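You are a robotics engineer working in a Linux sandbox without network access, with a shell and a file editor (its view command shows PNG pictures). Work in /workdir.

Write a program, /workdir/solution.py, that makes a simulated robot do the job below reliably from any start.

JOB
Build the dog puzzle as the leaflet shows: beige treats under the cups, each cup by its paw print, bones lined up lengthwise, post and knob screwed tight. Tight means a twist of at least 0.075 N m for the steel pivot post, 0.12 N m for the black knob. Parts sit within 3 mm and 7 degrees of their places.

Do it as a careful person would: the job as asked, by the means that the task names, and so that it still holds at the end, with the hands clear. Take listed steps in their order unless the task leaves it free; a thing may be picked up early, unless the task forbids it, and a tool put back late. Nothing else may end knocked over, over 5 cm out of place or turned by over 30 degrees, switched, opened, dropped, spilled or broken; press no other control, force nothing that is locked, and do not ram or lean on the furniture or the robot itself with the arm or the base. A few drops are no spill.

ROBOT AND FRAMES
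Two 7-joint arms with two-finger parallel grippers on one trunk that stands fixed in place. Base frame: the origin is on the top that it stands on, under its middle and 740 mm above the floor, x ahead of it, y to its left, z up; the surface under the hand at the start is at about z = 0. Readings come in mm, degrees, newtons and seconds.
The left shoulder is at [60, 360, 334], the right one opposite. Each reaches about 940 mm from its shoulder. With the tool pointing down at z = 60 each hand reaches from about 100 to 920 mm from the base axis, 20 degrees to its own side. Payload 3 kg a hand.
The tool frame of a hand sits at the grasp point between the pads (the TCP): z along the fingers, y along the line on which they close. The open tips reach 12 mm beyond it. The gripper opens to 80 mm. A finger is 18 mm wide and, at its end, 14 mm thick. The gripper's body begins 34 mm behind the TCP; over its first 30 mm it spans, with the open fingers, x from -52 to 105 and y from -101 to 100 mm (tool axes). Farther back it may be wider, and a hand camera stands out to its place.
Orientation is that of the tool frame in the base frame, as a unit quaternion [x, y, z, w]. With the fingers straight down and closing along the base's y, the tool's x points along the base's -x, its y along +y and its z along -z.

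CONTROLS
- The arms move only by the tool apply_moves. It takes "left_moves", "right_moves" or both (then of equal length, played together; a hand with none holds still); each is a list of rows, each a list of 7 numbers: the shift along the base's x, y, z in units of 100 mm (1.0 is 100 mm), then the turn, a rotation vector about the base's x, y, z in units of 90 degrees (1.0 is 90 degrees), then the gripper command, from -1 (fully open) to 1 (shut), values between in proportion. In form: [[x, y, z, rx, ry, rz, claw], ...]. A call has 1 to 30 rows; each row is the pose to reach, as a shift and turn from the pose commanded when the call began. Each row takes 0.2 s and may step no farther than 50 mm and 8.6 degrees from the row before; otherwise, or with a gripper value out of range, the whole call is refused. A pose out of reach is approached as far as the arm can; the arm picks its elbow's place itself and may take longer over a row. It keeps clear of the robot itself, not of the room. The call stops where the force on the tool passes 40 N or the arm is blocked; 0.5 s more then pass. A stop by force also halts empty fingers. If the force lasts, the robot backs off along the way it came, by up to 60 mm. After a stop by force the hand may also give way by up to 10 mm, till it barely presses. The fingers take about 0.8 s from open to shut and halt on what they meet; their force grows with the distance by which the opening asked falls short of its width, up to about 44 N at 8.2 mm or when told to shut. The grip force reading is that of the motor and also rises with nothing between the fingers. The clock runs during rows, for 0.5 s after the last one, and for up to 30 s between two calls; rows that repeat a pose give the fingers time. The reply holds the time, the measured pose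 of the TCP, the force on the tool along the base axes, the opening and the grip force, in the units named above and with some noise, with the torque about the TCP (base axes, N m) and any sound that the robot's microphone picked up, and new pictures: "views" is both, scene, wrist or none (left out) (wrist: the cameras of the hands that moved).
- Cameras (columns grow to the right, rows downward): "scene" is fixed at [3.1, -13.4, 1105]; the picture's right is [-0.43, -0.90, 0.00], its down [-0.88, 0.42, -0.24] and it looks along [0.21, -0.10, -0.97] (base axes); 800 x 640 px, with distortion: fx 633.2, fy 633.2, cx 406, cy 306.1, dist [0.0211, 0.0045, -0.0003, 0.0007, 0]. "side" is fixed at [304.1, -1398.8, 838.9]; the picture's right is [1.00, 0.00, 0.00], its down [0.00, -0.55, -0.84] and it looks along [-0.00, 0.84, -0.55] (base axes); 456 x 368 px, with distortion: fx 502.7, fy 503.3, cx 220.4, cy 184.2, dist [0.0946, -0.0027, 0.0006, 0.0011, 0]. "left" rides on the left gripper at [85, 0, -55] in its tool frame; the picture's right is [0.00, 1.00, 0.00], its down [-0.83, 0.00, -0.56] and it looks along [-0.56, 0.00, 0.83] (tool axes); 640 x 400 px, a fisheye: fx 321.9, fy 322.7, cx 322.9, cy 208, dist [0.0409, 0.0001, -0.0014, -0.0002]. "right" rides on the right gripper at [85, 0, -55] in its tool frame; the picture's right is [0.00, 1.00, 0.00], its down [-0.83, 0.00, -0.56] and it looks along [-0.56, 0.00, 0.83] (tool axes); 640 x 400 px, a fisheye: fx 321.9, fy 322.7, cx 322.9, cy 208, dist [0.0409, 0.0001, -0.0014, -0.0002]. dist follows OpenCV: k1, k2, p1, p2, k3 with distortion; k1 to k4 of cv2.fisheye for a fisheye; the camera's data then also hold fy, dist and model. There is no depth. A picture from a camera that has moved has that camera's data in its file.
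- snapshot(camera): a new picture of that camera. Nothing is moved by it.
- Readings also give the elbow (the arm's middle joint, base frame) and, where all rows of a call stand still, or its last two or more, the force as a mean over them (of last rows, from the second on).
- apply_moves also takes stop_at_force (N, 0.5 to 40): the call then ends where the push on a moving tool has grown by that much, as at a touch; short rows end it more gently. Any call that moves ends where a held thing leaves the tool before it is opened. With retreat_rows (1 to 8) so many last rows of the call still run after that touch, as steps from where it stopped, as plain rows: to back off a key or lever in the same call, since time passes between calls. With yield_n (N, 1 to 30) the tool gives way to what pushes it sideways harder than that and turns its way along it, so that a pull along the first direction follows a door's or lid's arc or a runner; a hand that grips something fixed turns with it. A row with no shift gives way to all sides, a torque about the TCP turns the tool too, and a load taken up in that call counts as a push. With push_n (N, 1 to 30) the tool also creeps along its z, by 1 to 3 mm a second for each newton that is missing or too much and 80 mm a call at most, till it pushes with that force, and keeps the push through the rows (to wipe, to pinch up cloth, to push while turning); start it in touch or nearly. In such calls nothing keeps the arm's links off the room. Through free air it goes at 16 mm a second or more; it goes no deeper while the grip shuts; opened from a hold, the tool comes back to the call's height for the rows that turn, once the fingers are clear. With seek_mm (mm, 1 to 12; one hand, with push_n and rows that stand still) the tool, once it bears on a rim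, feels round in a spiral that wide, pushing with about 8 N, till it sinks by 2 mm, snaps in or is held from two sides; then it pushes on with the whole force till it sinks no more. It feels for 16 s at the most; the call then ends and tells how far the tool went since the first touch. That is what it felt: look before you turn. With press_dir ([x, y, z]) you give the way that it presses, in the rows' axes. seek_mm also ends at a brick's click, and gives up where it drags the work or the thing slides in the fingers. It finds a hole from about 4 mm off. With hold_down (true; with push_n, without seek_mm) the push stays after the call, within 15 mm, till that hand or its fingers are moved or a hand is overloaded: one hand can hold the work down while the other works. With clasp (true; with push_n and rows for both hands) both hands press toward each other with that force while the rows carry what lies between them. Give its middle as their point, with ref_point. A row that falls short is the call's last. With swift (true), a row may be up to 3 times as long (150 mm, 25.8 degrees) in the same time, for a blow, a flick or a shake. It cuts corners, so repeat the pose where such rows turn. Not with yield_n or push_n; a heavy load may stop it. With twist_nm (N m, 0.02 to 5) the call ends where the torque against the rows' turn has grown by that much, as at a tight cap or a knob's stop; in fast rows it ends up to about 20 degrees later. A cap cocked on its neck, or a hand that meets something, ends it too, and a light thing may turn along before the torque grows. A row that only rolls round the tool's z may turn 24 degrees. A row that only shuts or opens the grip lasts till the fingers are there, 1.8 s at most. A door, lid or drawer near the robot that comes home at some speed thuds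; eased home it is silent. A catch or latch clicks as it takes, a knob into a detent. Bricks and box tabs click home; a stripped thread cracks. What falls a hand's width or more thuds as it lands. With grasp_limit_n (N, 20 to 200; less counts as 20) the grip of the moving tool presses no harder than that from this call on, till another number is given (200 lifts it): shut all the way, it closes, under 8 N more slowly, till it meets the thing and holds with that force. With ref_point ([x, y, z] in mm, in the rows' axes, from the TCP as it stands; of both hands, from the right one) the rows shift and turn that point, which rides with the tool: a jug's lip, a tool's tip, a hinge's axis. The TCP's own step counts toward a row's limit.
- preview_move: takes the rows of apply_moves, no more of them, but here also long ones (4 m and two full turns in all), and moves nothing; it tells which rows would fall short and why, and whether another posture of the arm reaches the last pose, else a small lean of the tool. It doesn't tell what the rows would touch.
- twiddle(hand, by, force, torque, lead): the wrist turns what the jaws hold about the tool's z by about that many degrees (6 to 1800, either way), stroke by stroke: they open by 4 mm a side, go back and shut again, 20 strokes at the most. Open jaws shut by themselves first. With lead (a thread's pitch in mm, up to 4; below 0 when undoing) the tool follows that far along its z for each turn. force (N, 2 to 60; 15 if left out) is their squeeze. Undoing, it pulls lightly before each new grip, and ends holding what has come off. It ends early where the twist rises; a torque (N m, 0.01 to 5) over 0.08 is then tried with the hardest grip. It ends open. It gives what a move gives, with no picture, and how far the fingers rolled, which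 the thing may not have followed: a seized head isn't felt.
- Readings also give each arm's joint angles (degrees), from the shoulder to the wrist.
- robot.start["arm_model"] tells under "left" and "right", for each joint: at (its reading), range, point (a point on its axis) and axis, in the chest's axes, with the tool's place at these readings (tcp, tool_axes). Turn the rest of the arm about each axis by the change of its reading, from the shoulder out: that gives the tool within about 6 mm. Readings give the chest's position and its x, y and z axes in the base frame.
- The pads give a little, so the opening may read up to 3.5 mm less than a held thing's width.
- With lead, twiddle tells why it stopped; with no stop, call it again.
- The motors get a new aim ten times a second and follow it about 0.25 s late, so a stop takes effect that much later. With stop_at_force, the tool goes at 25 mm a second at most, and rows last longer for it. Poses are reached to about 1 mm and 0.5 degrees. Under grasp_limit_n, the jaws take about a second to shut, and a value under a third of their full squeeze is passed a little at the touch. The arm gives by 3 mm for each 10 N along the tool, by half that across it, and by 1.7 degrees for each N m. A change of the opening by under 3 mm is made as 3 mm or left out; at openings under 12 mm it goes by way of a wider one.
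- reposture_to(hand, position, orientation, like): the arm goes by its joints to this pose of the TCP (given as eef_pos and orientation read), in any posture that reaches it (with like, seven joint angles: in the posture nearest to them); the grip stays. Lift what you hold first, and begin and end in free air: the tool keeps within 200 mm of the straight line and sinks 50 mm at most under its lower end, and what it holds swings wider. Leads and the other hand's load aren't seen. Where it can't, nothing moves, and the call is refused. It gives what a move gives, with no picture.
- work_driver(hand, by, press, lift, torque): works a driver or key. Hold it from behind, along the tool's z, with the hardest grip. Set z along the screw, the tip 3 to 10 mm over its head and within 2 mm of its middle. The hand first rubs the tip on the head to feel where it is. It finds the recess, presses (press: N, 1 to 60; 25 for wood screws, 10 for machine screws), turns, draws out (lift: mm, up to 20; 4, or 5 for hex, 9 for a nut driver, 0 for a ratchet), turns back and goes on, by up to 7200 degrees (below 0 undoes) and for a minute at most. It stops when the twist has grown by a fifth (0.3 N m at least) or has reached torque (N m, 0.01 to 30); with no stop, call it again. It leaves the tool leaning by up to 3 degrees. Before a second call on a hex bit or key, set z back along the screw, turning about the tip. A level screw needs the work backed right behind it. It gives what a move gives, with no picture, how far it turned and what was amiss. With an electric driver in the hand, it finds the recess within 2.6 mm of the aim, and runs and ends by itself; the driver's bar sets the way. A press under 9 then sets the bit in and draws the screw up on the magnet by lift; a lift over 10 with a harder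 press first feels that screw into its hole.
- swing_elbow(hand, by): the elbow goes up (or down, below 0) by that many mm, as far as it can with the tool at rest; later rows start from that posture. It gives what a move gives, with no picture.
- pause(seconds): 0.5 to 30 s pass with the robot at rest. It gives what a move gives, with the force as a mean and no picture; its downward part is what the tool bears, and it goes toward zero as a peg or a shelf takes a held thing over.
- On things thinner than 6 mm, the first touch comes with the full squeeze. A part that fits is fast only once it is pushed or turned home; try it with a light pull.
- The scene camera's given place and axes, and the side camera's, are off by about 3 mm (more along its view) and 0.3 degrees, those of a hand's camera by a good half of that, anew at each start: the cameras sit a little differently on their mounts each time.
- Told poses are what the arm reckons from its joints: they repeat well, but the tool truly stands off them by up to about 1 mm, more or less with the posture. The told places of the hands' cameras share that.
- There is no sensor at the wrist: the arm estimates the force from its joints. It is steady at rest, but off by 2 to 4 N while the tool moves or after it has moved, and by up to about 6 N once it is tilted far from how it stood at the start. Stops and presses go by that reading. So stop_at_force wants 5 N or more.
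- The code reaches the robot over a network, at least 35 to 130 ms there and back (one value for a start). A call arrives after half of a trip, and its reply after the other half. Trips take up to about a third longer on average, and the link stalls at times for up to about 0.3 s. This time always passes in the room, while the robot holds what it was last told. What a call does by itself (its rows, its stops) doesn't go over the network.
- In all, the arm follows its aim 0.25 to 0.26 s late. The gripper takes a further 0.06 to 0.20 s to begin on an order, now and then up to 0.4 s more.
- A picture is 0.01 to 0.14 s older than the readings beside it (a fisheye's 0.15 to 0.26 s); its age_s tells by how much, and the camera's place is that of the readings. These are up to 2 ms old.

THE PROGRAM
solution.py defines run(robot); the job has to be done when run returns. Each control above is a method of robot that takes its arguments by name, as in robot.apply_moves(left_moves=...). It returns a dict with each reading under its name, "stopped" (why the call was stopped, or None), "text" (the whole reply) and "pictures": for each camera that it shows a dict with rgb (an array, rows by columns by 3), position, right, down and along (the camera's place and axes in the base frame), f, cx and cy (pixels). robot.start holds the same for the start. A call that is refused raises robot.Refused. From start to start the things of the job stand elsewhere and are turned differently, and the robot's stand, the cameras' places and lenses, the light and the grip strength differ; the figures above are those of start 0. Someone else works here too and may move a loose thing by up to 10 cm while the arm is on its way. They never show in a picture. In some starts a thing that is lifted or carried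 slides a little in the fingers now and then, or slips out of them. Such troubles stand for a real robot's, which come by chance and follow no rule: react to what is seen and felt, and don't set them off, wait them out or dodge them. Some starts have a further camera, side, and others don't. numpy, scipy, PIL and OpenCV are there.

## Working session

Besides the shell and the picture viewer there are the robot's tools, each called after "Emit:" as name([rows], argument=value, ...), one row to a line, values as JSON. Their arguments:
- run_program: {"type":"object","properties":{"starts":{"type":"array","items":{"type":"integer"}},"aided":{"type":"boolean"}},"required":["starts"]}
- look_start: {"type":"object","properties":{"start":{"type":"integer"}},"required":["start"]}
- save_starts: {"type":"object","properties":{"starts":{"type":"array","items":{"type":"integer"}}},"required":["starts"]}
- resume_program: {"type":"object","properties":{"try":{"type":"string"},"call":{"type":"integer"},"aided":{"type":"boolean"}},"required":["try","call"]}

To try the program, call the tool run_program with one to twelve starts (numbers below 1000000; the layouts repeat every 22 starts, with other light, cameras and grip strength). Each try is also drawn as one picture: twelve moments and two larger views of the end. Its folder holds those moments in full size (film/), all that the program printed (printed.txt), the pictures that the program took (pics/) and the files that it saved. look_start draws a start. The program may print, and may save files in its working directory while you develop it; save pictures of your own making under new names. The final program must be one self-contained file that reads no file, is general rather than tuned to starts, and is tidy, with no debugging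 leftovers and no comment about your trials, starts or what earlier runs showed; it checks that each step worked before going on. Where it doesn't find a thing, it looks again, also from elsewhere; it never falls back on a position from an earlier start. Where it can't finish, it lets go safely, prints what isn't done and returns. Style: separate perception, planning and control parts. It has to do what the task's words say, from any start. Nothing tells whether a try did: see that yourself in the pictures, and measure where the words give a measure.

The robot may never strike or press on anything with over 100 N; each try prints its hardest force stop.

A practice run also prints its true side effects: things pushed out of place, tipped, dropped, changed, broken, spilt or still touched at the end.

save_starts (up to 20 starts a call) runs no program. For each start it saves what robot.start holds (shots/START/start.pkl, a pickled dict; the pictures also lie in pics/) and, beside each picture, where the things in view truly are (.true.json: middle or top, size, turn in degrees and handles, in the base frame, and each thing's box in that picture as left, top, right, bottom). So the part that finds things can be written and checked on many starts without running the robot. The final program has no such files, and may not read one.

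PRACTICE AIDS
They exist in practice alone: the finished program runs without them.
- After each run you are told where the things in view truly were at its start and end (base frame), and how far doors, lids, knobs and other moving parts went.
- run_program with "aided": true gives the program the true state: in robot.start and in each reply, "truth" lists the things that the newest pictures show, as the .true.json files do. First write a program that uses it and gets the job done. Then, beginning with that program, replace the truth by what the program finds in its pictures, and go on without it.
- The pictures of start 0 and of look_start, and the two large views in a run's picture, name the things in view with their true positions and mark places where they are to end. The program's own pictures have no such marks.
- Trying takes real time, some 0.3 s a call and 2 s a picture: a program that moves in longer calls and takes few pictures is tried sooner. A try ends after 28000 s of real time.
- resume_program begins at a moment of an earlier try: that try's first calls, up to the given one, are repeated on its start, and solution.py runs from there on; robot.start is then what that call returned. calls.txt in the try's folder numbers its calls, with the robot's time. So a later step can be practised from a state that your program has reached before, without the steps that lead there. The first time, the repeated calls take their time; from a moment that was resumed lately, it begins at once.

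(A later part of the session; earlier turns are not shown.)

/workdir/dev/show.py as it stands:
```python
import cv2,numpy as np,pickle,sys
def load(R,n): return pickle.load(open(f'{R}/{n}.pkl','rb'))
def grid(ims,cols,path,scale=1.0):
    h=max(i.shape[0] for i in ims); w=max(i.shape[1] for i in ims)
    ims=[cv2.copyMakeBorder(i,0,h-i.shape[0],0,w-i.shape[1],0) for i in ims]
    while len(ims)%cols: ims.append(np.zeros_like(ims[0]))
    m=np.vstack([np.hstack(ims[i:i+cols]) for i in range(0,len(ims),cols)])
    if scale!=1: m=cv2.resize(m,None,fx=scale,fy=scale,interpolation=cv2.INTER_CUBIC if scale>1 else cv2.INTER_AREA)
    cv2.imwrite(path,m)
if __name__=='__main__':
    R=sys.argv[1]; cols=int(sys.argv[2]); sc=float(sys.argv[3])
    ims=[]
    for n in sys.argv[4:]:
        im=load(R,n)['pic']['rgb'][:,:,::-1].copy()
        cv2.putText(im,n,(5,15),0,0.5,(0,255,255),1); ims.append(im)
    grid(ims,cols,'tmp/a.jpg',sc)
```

```bash
cd /workdir; cat src/f_job.py
```

```text
# =============================================================================
# The job
# =============================================================================

POST_SHAFT = Turned([(6, 28.3), *POST.shape.profile[3:]])       # what shows of it above its block
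TREAT_TOP = Turned(TREAT.profile[-2:])                          # what shows of it in its seat
LOWEST_OVER_POST = POST_TOP - 44        # for the finger tips, before the palm comes near the post
SURVEY_PLACES = np.array([[(400, 230, 420), (400, -230, 420)], [(530, 310, 400), (530, -300, 400)]], float)
ATTEMPTS = 6


@dataclass
class Seat:
    """A place in the puzzle.  Its heights are those of the part's foot over the table."""
    kind: Kind
    base: Kind          # the board, or the bone with the pocket
    spot: tuple         # in the base's axes
    entry: float        # where the part could first touch something
    release: float      # where it is let go
    rest: float         # where it comes to lie
    torque: float = 0.0

    def pose(self, z, base_pose):
        top = self.base.shape.height
        return upright(carry(base_pose, (*self.spot, top)) + (z - base_pose[2, 3] - top) * UP, yaw_of(base_pose))


def leaflet_steps(cups):
    """The seats in the leaflet's order."""
    def over_post(kind, rest):
        return Seat(kind, BOARD, (0, 0), POST_TOP, max(rest, LOWEST_OVER_POST - kind.tip_height), rest)

    def pockets(bone, top):
        return [Seat(BROWN, bone, pocket, top, top + 2.3 - BROWN.tip_height, top - 16) for pocket in POCKETS]

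    return [*(Seat(BEIGE, BOARD, well, BOARD_TOP, BOARD_TOP + 1.5 - BEIGE.tip_height, 14.5) for well in WELLS),
            *(Seat(cup, BOARD, well, BOARD_TOP, 23, 23) for well, cup in zip(WELLS, cups)),
            Seat(POST, BOARD, (0, 0), BOARD_TOP, 21.8, 18.1, torque=0.14),
            over_post(SPACER, 30.5),
            over_post(ORANGE, 45), *pockets(ORANGE, 65),
            over_post(TEAL, 66), *pockets(TEAL, 86),
            over_post(WHITE, 87.5),
            over_post(COLLAR, 102),
            Seat(KNOB, BOARD, (0, 0), POST_TOP, 125.5, 118.2, torque=0.2)]


@dataclass
class Load:
    """A part in a hand, with its pose in the tool's axes and the place where it can be put aside."""
    kind: Kind
    arm: Arm
    grip: Grip
    hold: np.ndarray
    aside: Station

    @property
    def part(self):
        return Part(self.kind, self.hold)

    def tool_for(self, pose):
        """The tool's pose that brings the part to this pose, with the hand headed as it is now."""
        turn = heading(self.arm.aim) - heading(pose @ inverse(self.hold))
        return pose @ upright((0, 0, 0), 180 * np.round(turn / 180) if self.kind.shape.period else turn) @ inverse(self.hold)


class Builder:
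    """Finds the parts and fits them, one after the other."""

    def __init__(self, robot):
        self.body = Body(robot)
        self.arms = self.body.arms
        self.world = self.planner = self.cups = self.load = self.setback = None
        self.searches = 0

    # --- Looking over the table ----------------------------------------------

    def look_from(self, places, pitch=-34):
        """Both hands' views from these places high over the table, where the cameras point straight down."""
        stopped = self.body.play({arm: arm.way([tool_pose(place, 0, pitch)]) for arm, place in zip(self.arms, places)}, True)
        if stopped:
            raise Setback(f"the arms were stopped: {stopped}")
        return [arm.last_view() for arm in self.arms]

    def survey(self, attempt):
        """Find the board, its paw prints and the loose parts."""
        self.body.play({arm: arm.way([shifted(arm.aim, (-20, 0, max(0, 420 - arm.aim[2, 3])))]) for arm in self.arms})
        aside = lifted(circle(40 * bool(attempt), ATTEMPTS), 0)[attempt]
        views = [view for places in SURVEY_PLACES for view in self.look_from(places + aside)]
        boards = [part for view in views for part in sight(view, BOARD)]
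        if not boards:
            raise Setback("the board isn't in sight")
        board = max(boards, key=lambda part: part.score).pose
        self.world = World(board, *find_surroundings(views, board))
        self.planner = Planner(self.world, self.arms)
        for arm in self.arms:
            arm.swing([arm.parked_posture], PARKED[arm.side])
        close_views = []
        for k, arm in enumerate(self.arms):
            close_views += self.calibrate_camera(arm)
            for view in views[k::2]:
                view.remount(arm.mount)
        self.cups = read_paws(close_views, self.world.board.pose)
        for view in views:
            self.world.observe(view)

    def calibrate_camera(self, arm):
        """Look at the board with the wrist at three turns; that tells how the camera truly sits."""
        shoulder = arm.kinematics.shoulder[:2]
        outward = origin(self.world.board.pose)[:2] - shoulder
        place = shoulder + unit(outward) * np.clip(length(outward), 350, 700)
        bearing = np.degrees(np.arctan2(outward[1], outward[0])) + (45 if arm.side == "right" else -45)
        views = []
        for turn in (-110, 0, 110):
            self.travel(arm, tool_pose((*place, 230), bearing + turn))
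            views.append(arm.look())
        fit = calibrate(views, self.world.board.pose)
        note("calib", arm.side, views[0].mount, fit.support, origin(fit.pose), yaw_of(fit.pose))
        if fit.support < 0.6:
            raise Setback("the board isn't where it seemed to be")
        arm.mount = views[0].mount
        self.world.move(self.world.board, fit.pose)
        return views

    def past_load(self, view):
        return view.without([carry(self.load.arm.pose, self.load.part.skin)] if self.load else [])

    def look_at(self, spot, height):
        """A view of a spot on the table in a list, which is empty if no arm can get over it."""
        for arm, stance in self.planner.lookouts(spot, height):
            self.travel(arm, stance.tool, stance.posture)
            return [self.past_load(arm.look())]
        return []

    def locate(self, view, base):
        """Measure the board, or a bone on it, in a close view."""
        others = [part.skin for part in self.world.parts() if part is not base and part.skin[:, 2].max() > base.skin[:, 2].max()]
        view, shape = view.without(others), PRINTED_BOARD if base.kind is BOARD else base.kind.shape
        fit = measure_base(view, shape, base.pose)
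        note("base", base.kind.name, origin(fit.pose) - origin(base.pose), yaw_of(fit.pose) - yaw_of(base.pose), fit.support, fit.shown)
        if fit.support < 0.5:
            raise Displaced(f"the {base.kind.name} isn't where it was")
        self.world.move(base, fit.pose)
        return fit.pose

    def find_board(self):
        """Look for the board from high above, with an empty hand."""
        if self.load:
            self.put_aside()
        board = self.world.board
        for view in self.look_at(origin(board.pose)[:2], 320):
            for seen in sight(view, BOARD)[:1]:
                turn = 180 * np.round((yaw_of(board.pose) - yaw_of(seen.pose)) / 180)
                self.world.move(board, seen.pose @ upright((0, 0, 0), turn))
                self.locate(view, board)
            self.world.observe(view, around(board.pose, 350))

    def search(self, enough=lambda: False):
        """Look over the table, from where the hand is outward, and each time from slightly different places."""
        hand = origin(min((arm.pose for arm in self.arms), key=lambda pose: pose[2, 3]))[:2]
        self.searches += 1
        spots = lattice((170, 400, 600), self.world.board.pose[1, 3] + np.arange(-500, 501, 250)) + circle(50, 3)[self.searches % 3]
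        for spot in [hand, *sorted(spots, key=lambda spot: length(spot - hand))]:
            for view in self.look_at(spot, 240):
                self.world.observe(view, around(frame((*spot, 0)), 300))
            note("search", spot, bool(enough()))
            if enough():
                return

    def find(self, kind):
        """The loose parts of a kind.  If none is known, the table is searched."""
        if not self.world.best(kind):
            self.world.miss(kind)
            self.search(lambda: self.world.best(kind))
        if not self.world.best(kind):
            raise Setback(f"no {kind.name} is in sight")
        return self.world.best(kind)

    # --- Getting about -------------------------------------------------------

    def travel(self, arm, goal, posture=None, ignoring=()):
        """Bring a hand to a pose, with the other arm parked.  Where the robot declines a way, a wider one is tried."""
        for other in self.arms:
            if other is not arm and not other.parked and goal is not PARKED[arm.side]:
                self.park(other)
        posture = arm.kinematics.solve(goal[None])[0] if posture is None else posture
        load = self.load.part if self.load and self.load.arm is arm else None
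        for detour in (0, 50, 110, 200):
            route = plan_route(arm, arm.joints, posture, self.planner.obstacles(*ignoring), arm.width, load, detour)
            if route is None:
                break
            with contextlib.suppress(Declined):
                return arm.swing(route, goal)
        raise Setback(f"the {arm.side} arm has no clear way")

    def hover(self, arm, stance):
        """Bring a hand over its stance.  A stance that it can't get to isn't planned again."""
        try:
            self.travel(arm, raised(stance.tool, HOVER), stance.posture)
        except Setback as setback:
            self.planner.failed += [(arm, stance.tool)] * (not isinstance(setback, Dropped))
            raise

    def descend(self, arm, goal, via, look=False):
        """Bring a hovering hand down to a pose, where nothing should be in the way."""
        if arm.feel(via, goal, step=5, force=9, look=look):
            self.planner.failed.append((arm, goal))
            raise Setback(f"the {arm.side} hand was held up on its way down")

    def park(self, arm):
        self.travel(arm, PARKED[arm.side], arm.parked_posture)

    # --- Taking a part -------------------------------------------------------

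    def approach(self, target):
        """Bring a hand over the next part to take, till a close look finds it where it was expected."""
        for _ in range(10):
            errand = self.planner.errand(self.find(target.kind), target)
            expected, arm, pick = errand.part, errand.transfer.arm, errand.transfer.pick
            note("plan", expected.kind.name, origin(expected.pose), arm.side, errand.transfer.cost, heading(pick.tool), errand.transfer.grip, pick.posture, heading(errand.transfer.place.tool), "direct" if errand.station is target else origin(errand.station.pose))
            self.hover(arm, pick)
            arm.opening = Station(expected.kind, expected.pose).opening(errand.transfer.grip)
            view = arm.look()
            part = self.world.look_for(view, expected)
            if part is None or part.kind is not expected.kind:
                continue
            grasp = self.regrasp(pick.tool, expected.pose, part)
            note("seen", origin(part.pose), part.score, apart(part.pose, expected.pose), part is expected)
            shift, turn = map(length, motion(grasp, pick.tool))
            if shift > 10 or turn > 25 or self.planner.obstacles(part).room([grasp], arm.opening, station=part)[0] < 2:
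                continue
            if arm.can_reach(grasp):
                errand.part, pick.tool = part, grasp
                return errand, view
            self.planner.failed.append((arm, grasp))
        raise Setback(f"the {target.kind.name} doesn't stay put")

    @staticmethod
    def regrasp(grasp, old_pose, part):
        """The same grasp on the part where it is now."""
        turn = wrapped(yaw_of(part.pose) - yaw_of(old_pose), part.kind.shape.period) if part.kind.shape.period else 0
        return upright(origin(part.pose), turn) @ shifted(grasp, -origin(old_pose))

    def take(self, errand, view):
        """Grip the part under the hand and lift it."""
        part, arm, grip, grasp = errand.part, errand.transfer.arm, errand.transfer.grip, errand.transfer.pick.tool
        kind, shape = part.kind, POST_SHAFT if part.kind is POST else part.kind.shape
        self.descend(arm, grasp, raised(grasp, kind.shape.height - kind.tip_height + 20), look=True)
        close = arm.last_view().without([other.skin for other in self.world.parts() if apart(other.pose, part.pose) > 15])
        pose = align([view, close], shape, part.pose, (3, 3, 0.7, 0, 0, 3 if shape.period else 0)).pose
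        last = check_fit([close], shape, pose)
        note("bottom", origin(pose), last.support, last.shown, carry(inverse(arm.pose), origin(pose)))
        if last.support < (0.2 if kind.standing else 0.35) and last.shown > 0.3:
            self.planner.failed.append((arm, grasp))
            raise Setback(f"the {kind.name} isn't between the fingers")
        hold = grip.settled(kind, inverse(arm.pose) @ pose)
        arm.set_fingers(0, kind.grip_force)
        note("grip", arm.width, arm.reading("finger_force"))
        if abs(arm.width - grip.width + 1.5) > 3.5:
            raise Setback(f"the fingers missed the {kind.name}")
        self.world.take(part)
        out = self.planner.way_out(part)
        aside = errand.station if errand.staging else Station(kind, shifted(part.pose, out), 5.0)
        self.load = Load(kind, arm, grip.closed, hold, aside)
        if out.any():
            arm.feel(raised(arm.aim, 2), shifted(arm.aim, out + 2 * UP), step=4, force=12)
        arm.go(raised(arm.aim, 30), step=10)
        view = arm.go(raised(arm.aim, HOVER - 30), step=25, look=bool(shape.period))
        if view:
            self.check_load(view)

    def check_load(self, view):
        """See whether the load is still between the fingers, and how it is held now."""
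        load = self.load
        arm, kind = load.arm, load.kind
        if arm.width < 0.7 * load.grip.width - 5:
            raise Dropped(f"the {kind.name} is no longer between the fingers")
        fit = measure_held(view, kind, arm.pose, load.hold)
        note("held", *motion(np.eye(4), inverse(arm.pose @ load.hold) @ fit.pose), fit.support, fit.shown, arm.width)
        if fit.support > 0.4:
            load.hold = inverse(arm.pose) @ fit.pose

    # --- Setting a part down -------------------------------------------------

    def bring(self, station, stance=None):
        """Carry the load over a station and see how it is held now.  Returns the view from there."""
        arm, grip = self.load.arm, self.load.grip
        self.hover(arm, stance or self.planner.stance([arm], station, grip, self.load.part)[1])
        view = arm.look()
        self.check_load(view)
        return self.past_load(view)

    def reach_for(self, pose):
        """The tool's pose that brings the load to this pose, if the hand can get there from where it hovers."""
        arm, kind, tool = self.load.arm, self.load.kind, self.load.tool_for(pose)
        if length(motion(arm.aim, tool)[1]) > 8 + 10 * bool(kind.shape.period):
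            raise Setback(f"the {kind.name} hangs askew")
        if not arm.can_reach(tool):
            self.planner.failed.append((arm, tool))
            raise Setback(f"the place for the {kind.name} is out of reach from here")
        return tool

    def lower(self, bottom, depth, by_touch):
        """Lower the hand to a pose.  Over the last part of that way, the depth, its load may be caught; it then feels for the way in."""
        arm, leeway = self.load.arm, np.clip(depth / 2, 3.5, 8)
        self.descend(arm, raised(bottom, depth + 9), raised(bottom, depth + 22))
        for _ in range(4):
            arm.feel(raised(arm.aim, bottom[2, 3] - arm.pose[2, 3] - 3 * by_touch))
            left = arm.pose[2, 3] - bottom[2, 3]
            note("lower", bool(self.body.readings["stopped"]), left, origin(arm.pose) - origin(bottom), arm.reading("wrist_force"))
            if left < leeway or not depth:
                return
            if arm.seek(4, 8):
                leeway = 11
            note("seek", origin(arm.pose) - origin(bottom))
        raise Setback(f"the {self.load.kind.name} doesn't go in")

    def let_go(self, arm):
        """Open the fingers, lift the hand clear and look."""
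        self.load = None
        arm.set_fingers(arm.width + 11)
        arm.go(raised(arm.aim, 30), step=12)
        return arm.go(raised(arm.aim, HOVER - 30), step=25, look=True)

    def put_aside(self):
        """Stand the load on the table, or the post in its block."""
        load = self.load
        arm, pose = load.arm, load.aside.pose
        self.bring(load.aside)
        if load.kind is POST:
            self.lower(load.tool_for(pose), BLOCK.shape.height - POST_IN_BLOCK, True)
        else:
            skin = carry(arm.aim, load.part.skin)
            self.lower(shifted(arm.aim, origin(pose) - skin.min(0) - np.ptp(skin, axis=0) * (0.5, 0.5, 0)), 0, True)
        part = Part(load.aside.kind, pose)
        self.world.put_back(part)
        self.world.look_for(self.let_go(arm), part)

    def rake(self, errand):
        """Put the cup in the hand over a treat, and slide both out into the open."""
        arm, expected = self.load.arm, errand.quarry
        self.world.forget(expected)
        try:
            view = self.bring(errand.station, errand.transfer.place)
        finally:
            self.world.put_back(expected)
        treat = self.world.look_for(view, expected)
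        if treat in (None, expected) or apart(treat.pose, expected.pose) > 6:
            return
        path = [shifted(pose, origin(treat.pose) - origin(expected.pose)) for pose in errand.path]
        first, above, *tools = np.array(path) @ inverse(path[0]) @ self.reach_for(path[0])
        note("rake", origin(treat.pose), treat.score, origin(first), origin(tools[-1]), tilt_of(path[0]))
        if not all(arm.can_reach(tool) for tool in tools):
            self.planner.failed.append((arm, first))
            raise Setback(f"the cup can't get over the {treat.kind.name} from here")
        self.descend(arm, above, first)
        arm.feel(tools[0])
        if arm.pose[2, 3] - tools[0][2, 3] > 5:
            raise Setback(f"the cup doesn't go over the {treat.kind.name}")
        arm.feel(*tools[1:], step=4, force=12)
        end = origin(arm.pose @ self.load.hold)
        treat.pose = upright((end - 8 * unit(end - origin(path[-2]))) * (1, 1, 0))
        self.world.look_for(self.past_load(arm.go(raised(arm.aim, HOVER), step=15, look=True)), treat)

    def screw(self, arm, seat):
        """Screw the part that stands started in its thread down tight, with an upright hand.  Returns that hand's arm."""
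        kind, board = seat.kind, self.world.board
        station, grip = Station(kind, seat.pose(seat.release, board.pose)), Grip(kind.grip_width, 0)
        held_high = arm.aim[2, 3] - station.tools(grip)[0, 2, 3] > 9
        if not self.load or held_high or abs(pitch_of(arm.aim)) > 4 or screwing_cost(arm.joints) > 12:
            if self.load:
                self.let_go(arm)
            arm, stance = self.planner.stance(self.arms, station, grip, extra=lambda stance: screwing_cost(stance.posture))
            self.hover(arm, stance)
            arm.opening = station.opening(grip)
            self.locate(arm.look(), board)
            tool = tool_pose((*origin(board.pose)[:2], stance.tool[2, 3]), heading(stance.tool))
            self.descend(arm, tool, raised(tool, kind.shape.height - kind.tip_height + 20))
        else:
            self.load = None
            arm.set_fingers(kind.grip_width + 8)
            arm.go(tool_pose((*origin(board.pose)[:2], arm.aim[2, 3]), heading(arm.aim)), step=5)
        to_go = 360 * (seat.release - seat.rest) / THREAD_PITCH
        for _ in range(10):
            tight, turned = arm.twiddle(720, seat.torque)
            note("twiddle", tight, turned, self.body.readings["stopped"], origin(arm.pose), heading(arm.pose), arm.joints)
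            to_go -= turned
            if tight and (to_go < 90 or turned < 30):       # an early stop counts only if it stays put
                return arm
        raise Setback(f"the {kind.name} doesn't come tight")

    def seated(self, seat, part, view):
        """Whether a view shows a part in its seat."""
        base, shape = self.world.built(seat.base), {TREAT: TREAT_TOP, POST.shape: POST_SHAFT}.get(seat.kind.shape, seat.kind.shape)
        pose = seat.pose(seat.rest, self.locate(view, base))
        fit = align([view], shape, pose, (2, 2, 2, 0, 0, 4 if shape.period else 0))
        note("rest", seat.kind.name, origin(fit.pose) - origin(pose), yaw_of(fit.pose) - yaw_of(pose), fit.support, fit.shown)
        if fit.support < 0.3 or apart(fit.pose, pose) > 5:
            return False
        self.world.move(part, fit.pose)
        return True

    # --- The leaflet's steps -------------------------------------------------

    def target(self, seat):
        return Station(seat.kind, seat.pose(seat.release, self.world.built(seat.base).pose), 4.0)

    def fetch(self, seat):
        """Get a part for a seat into a hand that can bring it there."""
        for _ in range(6):
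            if self.load:
                self.put_aside()
            errand, view = self.approach(self.target(seat))
            self.take(errand, view)
            if errand.quarry:
                self.rake(errand)
            elif not errand.staging:
                return
        raise Setback(f"the {seat.kind.name} can't be brought to its place")

    def put_in(self, seat, regrip):
        """Bring a part into its seat.  Returns the arm, which still holds it."""
        kind = seat.kind
        if regrip or not self.load or self.load.kind is not kind:
            self.fetch(seat)
        base_pose = self.locate(self.bring(self.target(seat)), self.world.built(seat.base))
        bottom = self.reach_for(seat.pose(seat.release, base_pose))
        by_touch = seat.release <= seat.rest or seat.torque > 0
        if not by_touch:        # the finger tips must stop short of what is under them, however deep the part hangs
            bottom[2, 3] = seat.release + kind.tip_height + tip_drop(pitch_of(bottom))
        self.lower(bottom, seat.entry - seat.release, by_touch)
        return self.load.arm

    def recover(self, setback):
        """After a setback, lift the working hand clear and see how things lie now."""
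        for arm in self.arms:
            if self.world and not arm.parked:
                if not self.load:
                    arm.set_fingers(min(max(arm.width + 10, arm.opening), FULL_OPENING))
                rises = np.linspace(np.clip(200 - arm.aim[2, 3], 0, 120), 0, 7)
                rise = next((rise for rise in rises if arm.leeway_at(raised(arm.aim, rise)) > 2), 0)
                self.body.play({arm: arm.way([raised(arm.aim, rise)], 20)})
                self.world.observe(self.past_load(arm.look()), around(arm.pose, 250))
        if isinstance(setback, Displaced):
            self.find_board()
        if isinstance(setback, Unreachable):
            self.planner.failed.clear()
            self.world.doubt(self.world.loose)
            self.search()

    @contextlib.contextmanager
    def watching(self):
        """Report a setback, and note whether it has cost the load."""
        try:
            yield
        except Setback as setback:
            print(setback)
            self.setback = setback
            if isinstance(setback, Dropped) and self.load:
                self.world.miss(self.load.aside.kind)
                self.load = None

    def persist(self, step):
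        """Do a step, which is told the number of the attempt, and try it again after a setback."""
        for attempt in range(ATTEMPTS):
            with self.watching():
                return step(attempt)
            with self.watching():
                self.recover(self.setback)
        raise Setback("too many setbacks")

    def confirm(self, seat, part, arm):
        """Let a part go and tell whether it lies in its seat.  If a doubt is left, it is looked at from above."""
        with contextlib.suppress(Setback):
            if self.seated(seat, part, self.let_go(arm)):
                return True
        return self.persist(lambda attempt: any(
            self.seated(seat, part, view) for height in (170, 110) for view in self.look_at(origin(part.pose)[:2], seat.rest + height)))

    def fit(self, seat):
        """Do one step of the leaflet, and do it again if the part isn't in its seat afterwards."""
        for _ in range(3):
            arm = self.persist(lambda attempt: self.put_in(seat, attempt % 3 == 2))
            part = Part(seat.kind, seat.pose(seat.rest, self.world.built(seat.base).pose))
            self.world.fitted.append(part)
            if seat.torque:
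                arm = self.persist(lambda attempt: self.screw(arm, seat))
            if self.confirm(seat, part, arm):
                return
            print(f"the {seat.kind.name} isn't in its seat")
            self.world.fitted.remove(part)
            self.world.miss(seat.kind)
        raise Setback(f"the {seat.kind.name} doesn't stay in its seat")

    def withdraw(self):
        """Put down what is held, if need be on whatever is under it, and bring both hands clear."""
        with contextlib.suppress(Setback):
            self.persist(lambda attempt: self.load and self.put_aside())
        with contextlib.suppress(Setback):
            if self.load:
                arm = self.load.arm
                arm.feel(raised(arm.aim, -arm.aim[2, 3]))
                self.let_go(arm)
        for arm in sorted(self.arms, key=lambda arm: arm.parked):
            with contextlib.suppress(Setback):
                self.persist(lambda attempt: self.world and self.park(arm))

    def build(self):
        seats = leaflet_steps(CUPS)
        try:
            self.persist(self.survey)
            seats = leaflet_steps(self.cups)
            while seats:
                self.fit(seats[0])
                seats.pop(0)
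        except Setback:
            print("Not done:", ", ".join(seat.kind.name for seat in seats))
        self.withdraw()


def run(robot):
    Builder(robot).build()
```

```bash
cd /workdir; cat src/e_control.py; cat dev/t_plan.py; cat dev/t_drop.py; cat tmp/t_why.py
```

```text
# =============================================================================
# Control
# =============================================================================


class Setback(Exception):
    """A step didn't work; it may be tried again."""


class Declined(Setback):
    """The robot refused a call; nothing has moved."""


class Dropped(Setback):
    """The part left the fingers."""


class Displaced(Setback):
    """The puzzle isn't where it was."""


class Unreachable(Setback):
    """No way is found to take a part."""


def slipped(stopped):
    return "left the tool" in (stopped or "")


class Body:
    """The robot as a whole: its last readings, its two arms, and the calls that move them."""

    def __init__(self, robot):
        self.robot, self.readings = robot, robot.start
        self.arms = [Arm(self, side) for side in ("left", "right")]

    def call(self, control, **arguments):
        try:
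            self.readings = getattr(self.robot, control)(**arguments)
        except self.robot.Refused as refusal:
            raise Declined(f"{control} was refused: {refusal}") from refusal
        return self.readings

    def play(self, ways, look=False, **guards):
        """Run the arms through these poses, a row to each.  Returns why that was stopped, or None."""
        count = max(map(len, ways.values()))
        ways = {arm: way + way[-1:] * (count - len(way) + 2 * look) for arm, way in ways.items()}
        while True:
            size = min(arm.rows_in_reach(way) for arm, way in ways.items())
            final = size == len(next(iter(ways.values())))
            moves = {arm.side + "_moves": arm.rows(way[:size]) for arm, way in ways.items()}
            stopped = self.call("apply_moves", **moves, **guards, views="wrist" if look and final else "none")["stopped"]
            short = [arm for arm, way in ways.items() if not arm.arrived(way[size - 1], stopped or "push_n" in guards)]
            if slipped(stopped):
                raise Dropped("the part slipped out of the fingers")
            if short and not stopped and "push_n" not in guards:
                stopped = "the arm fell short"
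            if stopped or final:
                return stopped
            ways = {arm: way[size:] for arm, way in ways.items()}

    def view(self, picture, mount=NO_MOUNT_ERROR, cast=None, riding=None):
        """A picture as a view, with the robot itself ruled out."""
        view = View(picture, mount, cast)
        view.cover_balls(*stand_balls([arm.kinematics.shoulder for arm in self.arms]))
        view.cover(POLE_BRACKET)
        for arm in self.arms:
            view.cover(BASE_PLATE + arm.kinematics.shoulder * (1, 1, 0))
            (middles,), radii = arm.kinematics.balls(arm.joints)
            links = Kinematics.UPPER_ARM if arm is riding else slice(None)
            view.cover_balls(middles[links], radii[links])
            boxes = hand_boxes(arm.width)
            slices = [np.array([(-23, y, -50), (23, y + 34, -36)]) for y in np.arange(-102, 102, 34)]
            boxes = [*boxes[:2], *(boxes[:2] * (1, -1, 1)), *(slices if arm is riding else boxes[2:])]
            for box in boxes:
                view.cover(carry(arm.pose, corners(box)))
        return view


class Arm:
    """One arm with its hand and its camera."""

    def __init__(self, body, side):
        self.body, self.side = body, side
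        self.kinematics = Kinematics(body.readings, side)
        self.parked_posture = self.kinematics.solve(PARKED[side][None])[0]
        self.aim = self.pose
        self.opening = FULL_OPENING
        self.mount, self.cast = NO_MOUNT_ERROR, None

    def reading(self, name):
        return self.body.readings[f"{self.side}_{name}"]

    @property
    def pose(self):
        return frame(self.reading("eef_pos"), Rotation.from_quat(self.reading("orientation")).as_rotvec(degrees=True))

    @property
    def joints(self):
        return np.array(self.reading("joint angles"), float)

    @property
    def width(self):
        return self.reading("gripper_width")

    @property
    def parked(self):
        return length(origin(self.aim) - origin(PARKED[self.side])) < 30

    def rows(self, way):
        claw = 1 - 2 * self.opening / FULL_OPENING
        return [np.r_[shift / 100, turn / 90, claw].tolist() for shift, turn in (motion(self.aim, pose) for pose in way)]

    def rows_in_reach(self, way):
        """How many of these poses fit into one call."""
        turns = [length(motion(self.aim, pose)[1]) for pose in way[:30]]
        return next((k for k, turn in enumerate(turns) if turn > 165), len(turns))

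    def arrived(self, aim, interrupted):
        """Keep track of the commanded pose, which the rows count from, and tell whether the tool got there."""
        there = max(map(length, motion(aim, self.pose))) < 4
        self.aim = between(aim, self.pose, 0.4) if there and not interrupted else self.pose
        return there

    def way(self, poses, step=45.0):
        """The rows for a path, which rests for one row at each sharp corner."""
        way, before = [], self.aim
        for pose, after in zip(poses, [*poses[1:], poses[-1]]):
            way += stepped(before, [pose], step, 8.0)
            come, go = origin(pose) - origin(before), origin(after) - origin(pose)
            if min(length(come), length(go)) > 3 and unit(come) @ unit(go) < 0.5:
                way.append(pose)
            before = pose
        return way

    def go(self, *poses, step=45.0, look=False):
        """Move through free air; with look, return the view from there."""
        stopped = self.body.play({self: self.way(poses, step)}, look)
        if stopped:
            raise Setback(f"the {self.side} arm was stopped: {stopped}")
        return self.last_view() if look else None

    def feel(self, *poses, step=2.5, force=6.0, look=False):
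        """Move slowly and stop at a touch.  Returns whether the tool was held up."""
        return bool(self.body.play({self: self.way(poses, step)}, look, stop_at_force=force))

    def seek(self, reach, force):
        """Press down and feel round for a hole.  Returns whether one was found."""
        return bool(self.body.play({self: [self.aim] * 3}, push_n=force, seek_mm=reach, press_dir=[0, 0, -1]))

    def set_fingers(self, opening, force=None):
        self.opening = opening
        self.body.play({self: [self.aim] * 2}, **({"grasp_limit_n": force} if force else {}))

    def last_view(self):
        view = self.body.view(self.body.readings["pictures"][self.side], self.mount, self.cast, self)
        self.cast = view.cast = view.find_cast() if self.cast is None else self.cast
        return view

    def look(self):
        self.body.play({self: [self.aim]}, look=True)
        return self.last_view()

    def leeway_at(self, pose):
        """The room left to the joints if the tool went straight to this pose."""
        return self.kinematics.leeway(self.kinematics.follow(self.joints[None], pose[None]), pose[None])[0]

    def can_reach(self, *poses):
        """Whether the robot's own preview finds the way through these poses in reach."""
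        return "fall short" not in self.body.robot.preview_move(**{self.side + "_moves": self.rows(poses)})["text"]

    def swing(self, route, goal):
        """Move by the joints through these postures; the last one stands for the goal."""
        legs = [leg for start, end in zip([self.joints, *route], route) for leg in gentle_legs(self.kinematics, start, end)]
        for posture, pose in zip(legs, [*self.kinematics.chain(np.array(legs))[0][:-1], goal]):
            try:
                stopped = self.body.call("reposture_to", hand=self.side, position=origin(pose).tolist(), like=posture.tolist(),
                                         orientation=Rotation.from_matrix(pose[:3, :3]).as_quat().tolist())["stopped"]
            except Declined:
                self.steer(posture, pose)
                continue
            if not self.arrived(pose, stopped) or stopped:
                raise (Dropped if slipped(stopped) else Setback)(f"the {self.side} arm was stopped: {stopped}")

    def steer(self, posture, goal):
        """Lead the tool by rows along the track of a move of the joints, if the elbow will then go the same way."""
        track = [*self.kinematics.chain(np.linspace(self.joints, posture, 7)[1:-1])[0], goal]
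        joints = self.joints[None]
        for tool in track:
            joints = self.kinematics.follow(joints, tool[None])
        note("steer", posture - self.joints, joints[0] - posture)
        if abs(joints - posture).max() > 12 or not self.can_reach(*track):
            raise Declined(f"the {self.side} arm can't take that posture")
        self.go(*track, step=25)
        note("steered", self.joints - posture)

    def twiddle(self, by, torque):
        """Screw what is between the fingers downward.  Returns whether it came tight, and how far the fingers turned."""
        reply = self.body.call("twiddle", hand=self.side, by=by, force=20, torque=torque, lead=THREAD_PITCH)
        self.aim, self.opening = self.pose, self.width
        return "rose to the torque" in (reply["stopped"] or "") + reply["text"], reply["fingers rolled"]


"""Offline planning over the 22 layouts, from the true places (the untold parts are found in the scene picture or guessed)."""
import sys; sys.path.insert(0,'dev')
from replay import *
import json,time
KN={k.name.split()[0]:k for k in (BEIGE,BROWN,*CUPS,ORANGE,TEAL,WHITE)}
def layout(s):
    T={}
    for f in glob.glob(f'shots/{s}/pics/*.true.json'):
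        for t in json.load(open(f))['things']: T[(t['name'],tuple(t['centre']))]=t
    parts=[]
    for (n,c),t in T.items():
        if 'board' in n: b=upright((c[0],c[1],0),t['yaw'])
        else: parts.append(Part(KN[n.split()[0]],upright((c[0],c[1],0),t['yaw'])))
    return b,parts
def make(s):
    st=pickle.load(open(f'shots/{s}/start.pkl','rb'))
    class Rb: start=st; Refused=KeyError
    B=Builder(Rb); b,parts=layout(s); by=b[1,3]
    foot=np.array([(533,y) for y in np.arange(by-535,by-95,10)]); leaf=np.vstack([lifted(foot+(z*.53,0),z) for z in np.arange(0,275,15)])
    B.world=W=World(b,np.array([(-FAR,by-650),(770,max(448,by+660))]),leaf)
    v=B.body.view(st["pictures"]["scene"]); v.cast=v.find_cast(); W.observe(v)
    extra=[p for k in (BLOCK,SPACER,COLLAR,KNOB) for p in W.best(k) if not any(overlap(p,q) for q in parts)]
    W.loose=parts+extra
    r=dict(st)
    for a in B.arms:
        a.aim=PARKED[a.side]; r[a.side+'_joint angles']=a.parked_posture
    B.body.readings=r; B.planner=Planner(W,B.arms)
    return B
if __name__=='__main__':
  for s in map(int,sys.argv[1:]):
    B=make(s); W=B.world; b=W.board; out=[]; t0=time.time()
    seats=leaflet_steps((CUPS[0],CUPS[3],CUPS[1],CUPS[2]))
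    for seat in seats:
        k=seat.kind; nm=k.name[:3]
        if not W.best(k): out.append(nm+':unseen')
        for it in range(3):
            if not W.best(k): break
            tg=Station(k,seat.pose(seat.release,W.built(seat.base).pose),4.0)
            try: e=B.planner.errand(W.best(k),tg)
            except Setback as e: out.append(f'{nm}:FAIL{origin(W.best(k)[0].pose)[:2].round()}'); break
            staged=e.station is not tg; tr=e.transfer
            fl=lambda st:('F' if abs(st.posture[4])>110 else '')+('s%d'%abs(st.posture[2]) if abs(st.posture[2])>25 else '')+('e%d'%st.posture[3] if st.posture[3]>163 else '')
            if tr.cost>20 or staged: out.append(f"{nm}:{tr.arm.side[0]}{tr.grip.pitch}{'o%d'%tr.grip.offset if tr.grip.offset else ''}{'W' if tr.grip.side else ''}{'K' if tr.grip.skew else ''}{fl(tr.pick)}/{fl(tr.place)}c{tr.cost:.0f}"+(f'->{origin(e.station.pose)[:2].round()}' if staged else '')+(f'RAKE {e.part.kind.name} h{heading(tr.place.tool):.0f} t{tilt_of(e.path[0]):.0f} {origin(e.path[-1])[:2].round()}' if e.quarry else ''))
            if e.quarry: e.quarry.pose=upright((origin(e.path[-1])-8*unit(origin(e.path[-1])-origin(e.path[-2])))*(1,1,0)); continue
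            W.forget(e.part); W.post_in_block&=k is not POST
            if not staged: break
            W.loose.append(Part(k,e.station.pose))
        W.fitted.append(Part(k,seat.pose(seat.rest,W.built(seat.base).pose)))
    print(s,origin(b.pose)[:2],f'{time.time()-t0:.0f}s',*out,flush=True)
"""Offline: can a toppled part still be taken where it has rolled against the board?"""
import sys; sys.path.insert(0,'dev')
import os; os.environ['OMP_NUM_THREADS']=os.environ['OPENBLAS_NUM_THREADS']='1'
from t_plan import *
import multiprocessing as mp
cv2.setNumThreads(1)
def one(s):
    rng=np.random.default_rng(s); B=make(s); W=B.world; out=[]
    for i,seat in enumerate(leaflet_steps((CUPS[0],CUPS[3],CUPS[1],CUPS[2]))):
        k=seat.kind; home=(W.best(k) or [None])[0]
        if home: W.forget(home)
        if i in (3,6,9,12,17,18) and home:
            lying=TOPPLED[k][0]; keep=[p for p in W.loose if p.kind is not k]
            for tr in range(99):
                rim=carry(W.board.pose,lifted(BARE_BOARD.outline,0)); j=np.argmin(length(rim-origin(home.pose)))+rng.integers(-10,11); j%=len(rim)
                t=unit(rim[(j+1)%len(rim)]-rim[j-1]); n=np.cross(t,UP); yaw=np.degrees(np.arctan2(t[1],t[0]))+rng.choice([0,180])+rng.choice([0,0,1])*rng.uniform(0,360)
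                o=carry(upright((0,0,0),yaw),lifted(lying.shape.outline,0)); part=Part(lying,upright(rim[j]+n*(-(o@n).min()+rng.choice([0.5,rng.uniform(0,20)])),yaw))
                low=B.planner.obstacles(W.board).points; low=low[low[:,2]<30]
                if length(low[:,:2]-origin(part.pose)[:2]).min()>lying.shape.radius and length(B.planner.from_bases(part.pose))>200: break
            W.loose.append(part); tg=Station(k,seat.pose(seat.release,W.built(seat.base).pose),4.0); t0=time.time()
            try: e=B.planner.errand([part],tg); g=e.transfer.grip; res='right' if g.tip else 'shift'; c=e.transfer.cost
            except Setback: res='FAIL'; c=0; g=None
            out.append((s,k.name,origin(part.pose)[:2].round(),res,round(c),round(time.time()-t0),g)); W.forget(part)
        W.post_in_block&=k is not POST
        W.fitted.append(Part(k,seat.pose(seat.rest,W.built(seat.base).pose)))
    return out
if __name__=='__main__':
    with mp.Pool(2) as P: res=sum(P.map(one,range(0,22,2),1),[])
    pickle.dump(res,open('tmp/drop.pkl','wb'))
    for k in sorted({r[1] for r in res}):
        R=[r for r in res if r[1]==k]; print(k,len(R),*[(w,sum(r[3]==w for r in R)) for w in('right','shift','FAIL')],'awkward',sum(r[4]>100 for r in R),'s',max(r[5] for r in R))
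import sys; sys.path.insert(0,'dev')
from t_plan import *
B=make(11); W=B.world
part=W.best(ORANGE)[0]; part.pose=upright((float(sys.argv[1]),float(sys.argv[2]),0),float(sys.argv[3]))
ob=B.planner.obstacles(part); st=Station(ORANGE,part.pose)
rows=[]
for g in list_grips(ORANGE,True):
    tools=st.tools(g); room=ob.room(tools,st.opening(g),station=st)
    for t,r in zip(tools,room):
        if r<0: continue
        for arm in B.arms:
            K=arm.kinematics; goals=np.tile(t,(len(BRANCHES),1,1)); low=K.solve(goals,BRANCHES); high=K.follow(low,raised(goals,HOVER))
            l1=K.leeway(low,goals); l2=K.leeway(high,raised(goals,HOVER)); ar=np.minimum(ob.arm_room(arm,low),ob.arm_room(arm,high))
            sc=np.minimum(np.minimum(l1,l2)-3,(ar-2)/3); k=sc.argmax()
            rows.append((min(sc[k],r-2.5),arm.side,g.wall,g.pitch,g.skew,origin(t).round().tolist(),round(r,1),k,round(l1[k],1),round(l2[k],1),round(ar[k]),low[k].round().tolist()))
for r in sorted(rows,key=lambda r:-r[0])[:10]: print(round(r[0],1),*r[1:])
print('--- other elbows')
for p in (20,24,29):
  g=[g for g in wall_grips() if g.pitch==24 and g.skew==90 and g.width==11][0]; g=replace(g,pitch=p); t=st.tools(g); print(p, ob.room(t,st.opening(g),station=st)); t=t[0]; arm=B.arms[1]; K=arm.kinematics
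  for j3 in (-100,-80,-60,-40,-20,20,40,60,80,100):
    for like in ((0,25,j3,158,140,-10,0),(0,25,j3,158,-140,-10,0),(0,60,j3,160,-90*np.sign(j3),100,0)):
        goals=t[None]; low=K.solve(goals,like); high=K.follow(low,raised(goals,HOVER)); a,b=K.leeway(low,goals)[0],K.leeway(high,raised(goals,HOVER))[0]
        if min(a,b)>0: print(' ',j3,like[4],round(a,1),round(b,1),round(min(ob.arm_room(arm,low)[0],ob.arm_room(arm,high)[0])),low[0].round())
```

View /workdir/runs/067_start1046/film/06_460s.png

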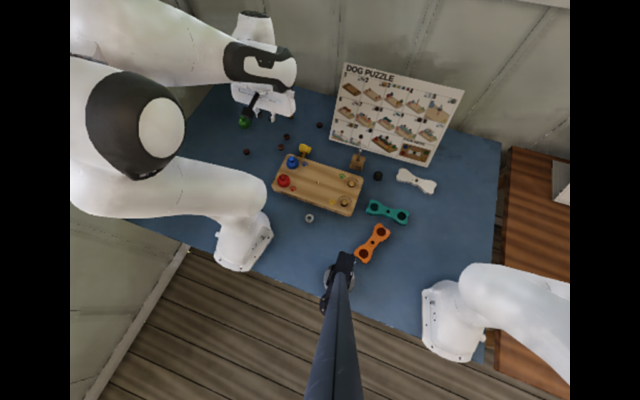

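```bash
cd /workdir; cat dev/replay.py; cat mk.sh; cat dev/harness*.py 2>/dev/null | head -120; ls dev
```

```text
"""Offline access to a try: rec(R)[n] = (name, kwargs, reply) of call n; view(R,n,side) builds a View."""
import sys,glob,pickle,os,re; sys.path.insert(0,'/workdir/dev'); sys.path.insert(0,'/workdir')
import numpy as np, cv2
src=open('/workdir/tmp/core.py').read()
def note(*a): print(*[np.round(v,2) if isinstance(v,(np.ndarray,float)) else v for v in a])
exec(src)
from show import grid
np.set_printoptions(precision=2,suppress=True,linewidth=190)
class Try:
    def __init__(s,R):
        s.R=glob.glob(f'/workdir/runs/{R}*')[0]; s.rec=pickle.load(open(s.R+'/rec.pkl','rb')); s.log=open(s.R+'/log.txt').read().split('\n')
        s.files={}; cnt={}
        fs={c:sorted(glob.glob(f'{s.R}/pics/*_{c}.png'),key=lambda f:int(os.path.basename(f).split('_')[0])) for c in('left','right','scene','side')}
        for n,(name,kw,rep) in enumerate(s.rec):
            if isinstance(rep,dict):
                for c in rep.get('pictures',{}):
                    k=cnt.get(c,0); cnt[c]=k+1
                    if k<len(fs[c]): s.files[n,c]=fs[c][k]
        s.mount={}; s.cast={}
        for l in s.log:
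            m=re.search(r'calib (\w+) \[([^\]]*)\]',l)
            if m: s.mount[m[1]]=np.array(m[2].split(),float)
    def reply(s,n):
        rep=dict(s.rec[n][2]); rep['pictures']={c:dict(p,rgb=cv2.imread(s.files[n,c])[:,:,::-1].copy()) for c,p in rep.get('pictures',{}).items()}
        return rep
    def robot(s):
        class Rb: start=s.rec[0][2]; Refused=KeyError
        return Rb
    def body(s,n):
        b=Body(s.robot()); b.readings=s.reply(n)
        for a in b.arms: a.aim=a.pose; a.mount=s.mount.get(a.side,NO_MOUNT_ERROR)
        return b
    def arm(s,n,side=None):
        b=s.body(n); side=side or [c for c in b.readings['pictures'] if c in('left','right')][0]
        a=b.arms[side=='right']
        if side not in s.cast and s.rec[1][0]=='skipped': s.cast[side]=pickle.load(open(s.R+'/check.pkl','rb'))[0]['arms'][side=='right']['cast']
        if side not in s.cast:
            k=min(k for k,c in s.files if c==side and k>0); a0=s.body(k).arms[side=='right']; s.cast[side]=a0.last_view().cast
        a.cast=s.cast[side]; return a
    def view(s,n,side=None):
        a=s.arm(n,side); v=a.last_view(); v.rgb=a.body.readings['pictures'][a.side]['rgb']; return v
    def truth(s,n,name=''):
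        return [t for t in s.rec[n][2].get('truth',[]) if name in t['name']]
    def calls(s,pat): return [int(l.split()[0][1:]) for l in s.log if re.search(pat,l) and l.startswith('#')]
def crop(v,pts,size=400,m=12,marks=None,mask=False):
    uv=v.project(pts); uv=np.clip(uv,0,(639,399))
    lo=np.maximum(uv.min(0).astype(int)-m,0); hi=uv.max(0).astype(int)+m
    S=size/max(hi-lo); rgb=v.rgb.astype(np.float32)
    if mask: rgb=rgb*(0.6+0.4*(v.clear==FAR)[...,None])
    im=cv2.resize(rgb[lo[1]:hi[1],lo[0]:hi[0],::-1],None,fx=S,fy=S,interpolation=cv2.INTER_CUBIC)
    im=np.clip(im*min(3,235/np.percentile(im,99.5)),0,255).astype(np.uint8)
    for k,mk in enumerate(marks or []):
        for p in (v.project(mk)-lo+.5)*S-.5: cv2.circle(im,(int(round(p[0])),int(round(p[1]))),1,[(255,0,255),(0,255,0),(255,255,0)][k],-1)
    return im
def edges_of(v,shape,pose): return carry(pose,v.visible_edges(shape,pose)[0][:,:3])
def full(v,mask=True): return (v.rgb[:,:,::-1]*((0.55+0.45*(v.clear==FAR)[...,None]) if mask else 1)).astype(np.uint8)
#!/bin/sh
# ./mk.sh [TRY STEP [LAST_STEP]]  (resume from a checkpoint)
cd /workdir && cat src/a_parts.py src/b_see.py src/c_kin.py src/d_plan.py src/e_control.py src/f_job.py > tmp/core.py && cat tmp/core.py dev/harness.py > solution.py
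if [ -n "$1" ]; then echo "RESUME = ('$1', $2, ${3:-99})" >> solution.py; grep "STEP $2 " runs/$1/log.txt; else echo "RESUME = None" >> solution.py; fi
python3 -c "import solution" && wc -l tmp/core.py


# ---------------- dev harness (not part of the final program) ----------------
import pickle as _pickle, time as _time, traceback as _tb
_LOG = []; _REC = []; _STATE = {'n': 0, 't': 0}
def tilt_of(pose): return np.degrees(np.arccos(np.clip(pose[2, 2], -1, 1)))
def _fmt(v):
    if isinstance(v, (np.ndarray, list, tuple)):
        try: return '[' + ' '.join(f'{float(x):.1f}' for x in np.ravel(v)) + ']'
        except Exception: return str(v)
    if isinstance(v, (float, np.floating)): return f'{v:.2f}'
    return str(v)
def note(*a):
    _LOG.append(f"#{_STATE['n']} t{_STATE['t']:.0f} " + ' '.join(_fmt(v) for v in a))
class _Rec:
    def __init__(s, r): s._r = r; s.start = r.start; s.Refused = r.Refused; _REC.append(('start', None, s._slim(r.start)))
    def _slim(s, rep):
        d = dict(rep); d['pictures'] = {c: {k: v for k, v in p.items() if k != 'rgb'} for c, p in (rep.get('pictures') or {}).items()}
        return d
    def __getattr__(s, name):
        f = getattr(s._r, name)
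        def g(**kw):
            _STATE['n'] += 1
            try: rep = f(**kw)
            except s.Refused as e:
                _REC.append((name, kw, str(e))); note('REFUSED', name, str(e)[:200]); raise
            _STATE['t'] = rep.get('time_s', _STATE['t']); _REC.append((name, kw, s._slim(rep)))
            if name == 'preview_move' and 'every row' not in rep['text']: note('   pv:', rep['text'][:230])
            if name == 'apply_moves' and rep.get('stopped') and 'stop_at_force' not in kw: note('   stopped:', rep['stopped'])
            if 'left the tool' in str(rep.get('stopped')):
                side = kw.get('hand') or ('left' if 'left_moves' in kw else 'right')
                note('SLIP', name, side, rep[side + '_eef_pos'], 'from', [r for _, _, r in _REC[:-1] if isinstance(r, dict) and 'time_s' in r and side + '_eef_pos' in r][-1][side + '_eef_pos'], 'w', rep[side + '_gripper_width'])
            for t in rep.get('truth') or []:
                key = (t['name'], tuple(np.round(np.array(t['centre']) / 10)))
                if t.get('tilt', 0) > 12 and key not in _TILTED and t['centre'][2] < 70: _TILTED.add(key); note('TILTED', t['name'], t['centre'], t['tilt'], t['yaw'])
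            return rep
        return g
_TILTED = set()
_KINDS = [*LOOSE_KINDS, POST, BOARD, *(k for ks in TOPPLED.values() for k in ks)]
_CHECK = []
def _plain(v):
    if isinstance(v, Part): return ('PART', {k: _plain(x) for k, x in vars(v).items()})
    if isinstance(v, Kind): return ('KIND', _KINDS.index(v))
    if isinstance(v, set): return ('SET', [_plain(x) for x in v])
    if isinstance(v, list): return [_plain(x) for x in v]
    return v.copy() if isinstance(v, np.ndarray) else v
def _rich(v):
    if isinstance(v, tuple) and len(v) == 2 and isinstance(v[0], str):
        if v[0] == 'SET': return {_rich(x) for x in v[1]}
        if v[0] == 'KIND' and isinstance(v[1], str): return next(k for k in _KINDS if k.name == v[1])
        return _KINDS[v[1]] if v[0] == 'KIND' else Part(**{k: _rich(x) for k, x in v[1].items()})
    return [_rich(x) for x in v] if isinstance(v, list) else v
def _restore(b, c):
    b.world = World(np.eye(4), np.array([(-FAR, -900), (770, c['world'].get('left_edge', 0))]), None); vars(b.world).update({k: _rich(v) for k, v in c['world'].items()}); b.cups = _rich(c['cups']); b.planner = Planner(b.world, b.arms)
    for a, d in zip(b.arms, c['arms']):
        vars(a).update(d)
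        if length(motion(a.aim, a.pose)[0]) > 20: a.aim = a.pose
_fit = Builder.fit; _STATE['step'] = 0; _STATE['from'] = 0; _STATE['to'] = 99
def _fit_saved(self, seat):
    k = _STATE['step']; _STATE['step'] += 1
    if not _STATE['from'] <= k <= _STATE['to']: return
    _CHECK.append(dict(step=k, call=_STATE['n'], world={a: _plain(v) for a, v in vars(self.world).items()}, cups=_plain(list(self.cups)),
                       arms=[{a: getattr(arm, a) for a in ('aim', 'opening', 'mount', 'cast')} for arm in self.arms], start=_STATE['start']))
    note('STEP', k, seat.kind.name)
    try: return _fit(self, seat)
    except Setback as e:
        if seat.kind.shape not in (TREAT, CUP) or self.load: raise
        note('FAILED', e)
Builder.fit = _fit_saved
def _run(robot):
    _STATE['start'] = _REC[0][2]
    if RESUME:
        c = [c for c in _pickle.load(open(f'/workdir/runs/{RESUME[0]}/check.pkl', 'rb')) if c['step'] == RESUME[1]][0]
        now = robot.start; robot.start = _STATE['start'] = c['start']; _STATE['from'] = RESUME[1]; _STATE['to'] = (RESUME + (99,))[2]
        _REC[0] = ('start', None, dict(c['start'], pictures=_REC[0][2]['pictures'])); _REC.extend([('skipped', None, {})] * c['call']); _STATE['n'] = c['call']
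        def survey(self, attempt):
            self.body.readings = now; _restore(self, c)
            for a in self.arms: note('calib', a.side, a.mount)
        Builder.survey = survey
    _run0(robot)
_run0 = run
def run(robot):
    t0 = _time.time(); c0 = _time.process_time()
    import builtins
    def _print(*a): note('PRINT', *a); builtins.print(*a)
    globals()['print'] = _print
    try: _run(_Rec(robot))
    except Exception:
        note('CRASH', _tb.format_exc()); builtins.print('CRASH', _tb.format_exc()[-400:])
    note('END real', _time.time() - t0, 'cpu', _time.process_time() - c0)
    open('log.txt', 'w').write('\n'.join(_LOG) + '\n'); _pickle.dump(_REC, open('rec.pkl', 'wb')); _pickle.dump(_CHECK, open('check.pkl', 'wb'))

acc.py
base.py
bias.py
calls.py
cam.py
cast.py
colours.py
drift.py
dump.py
e1.py
e10.py
e11.py
e12.py
e13.py
e2.py
e3.py
e4.py
e5.py
e6.py
e7.py
e8.py
e9.py
ed.py
endpos.py
endpos2.py
endpos3.py
events.py
harness.py
jolt.py
jolt2.py
lc2.py
lint.py
localcast.py
meas.py
off.py
pics.py
plot.py
refus.py
replay.py
scen_end.py
scen_look.py
scen_tight.py
scen_topple.py
scen_wall.py
scen_wall2.py
sheet.py
short.sh
show.py
sum.py
t_board.py
t_close.py
t_drop.py
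t_moved.py
t_plan.py
t_see.py
t_wall.py
tints.py
v_see.py
why.py
```

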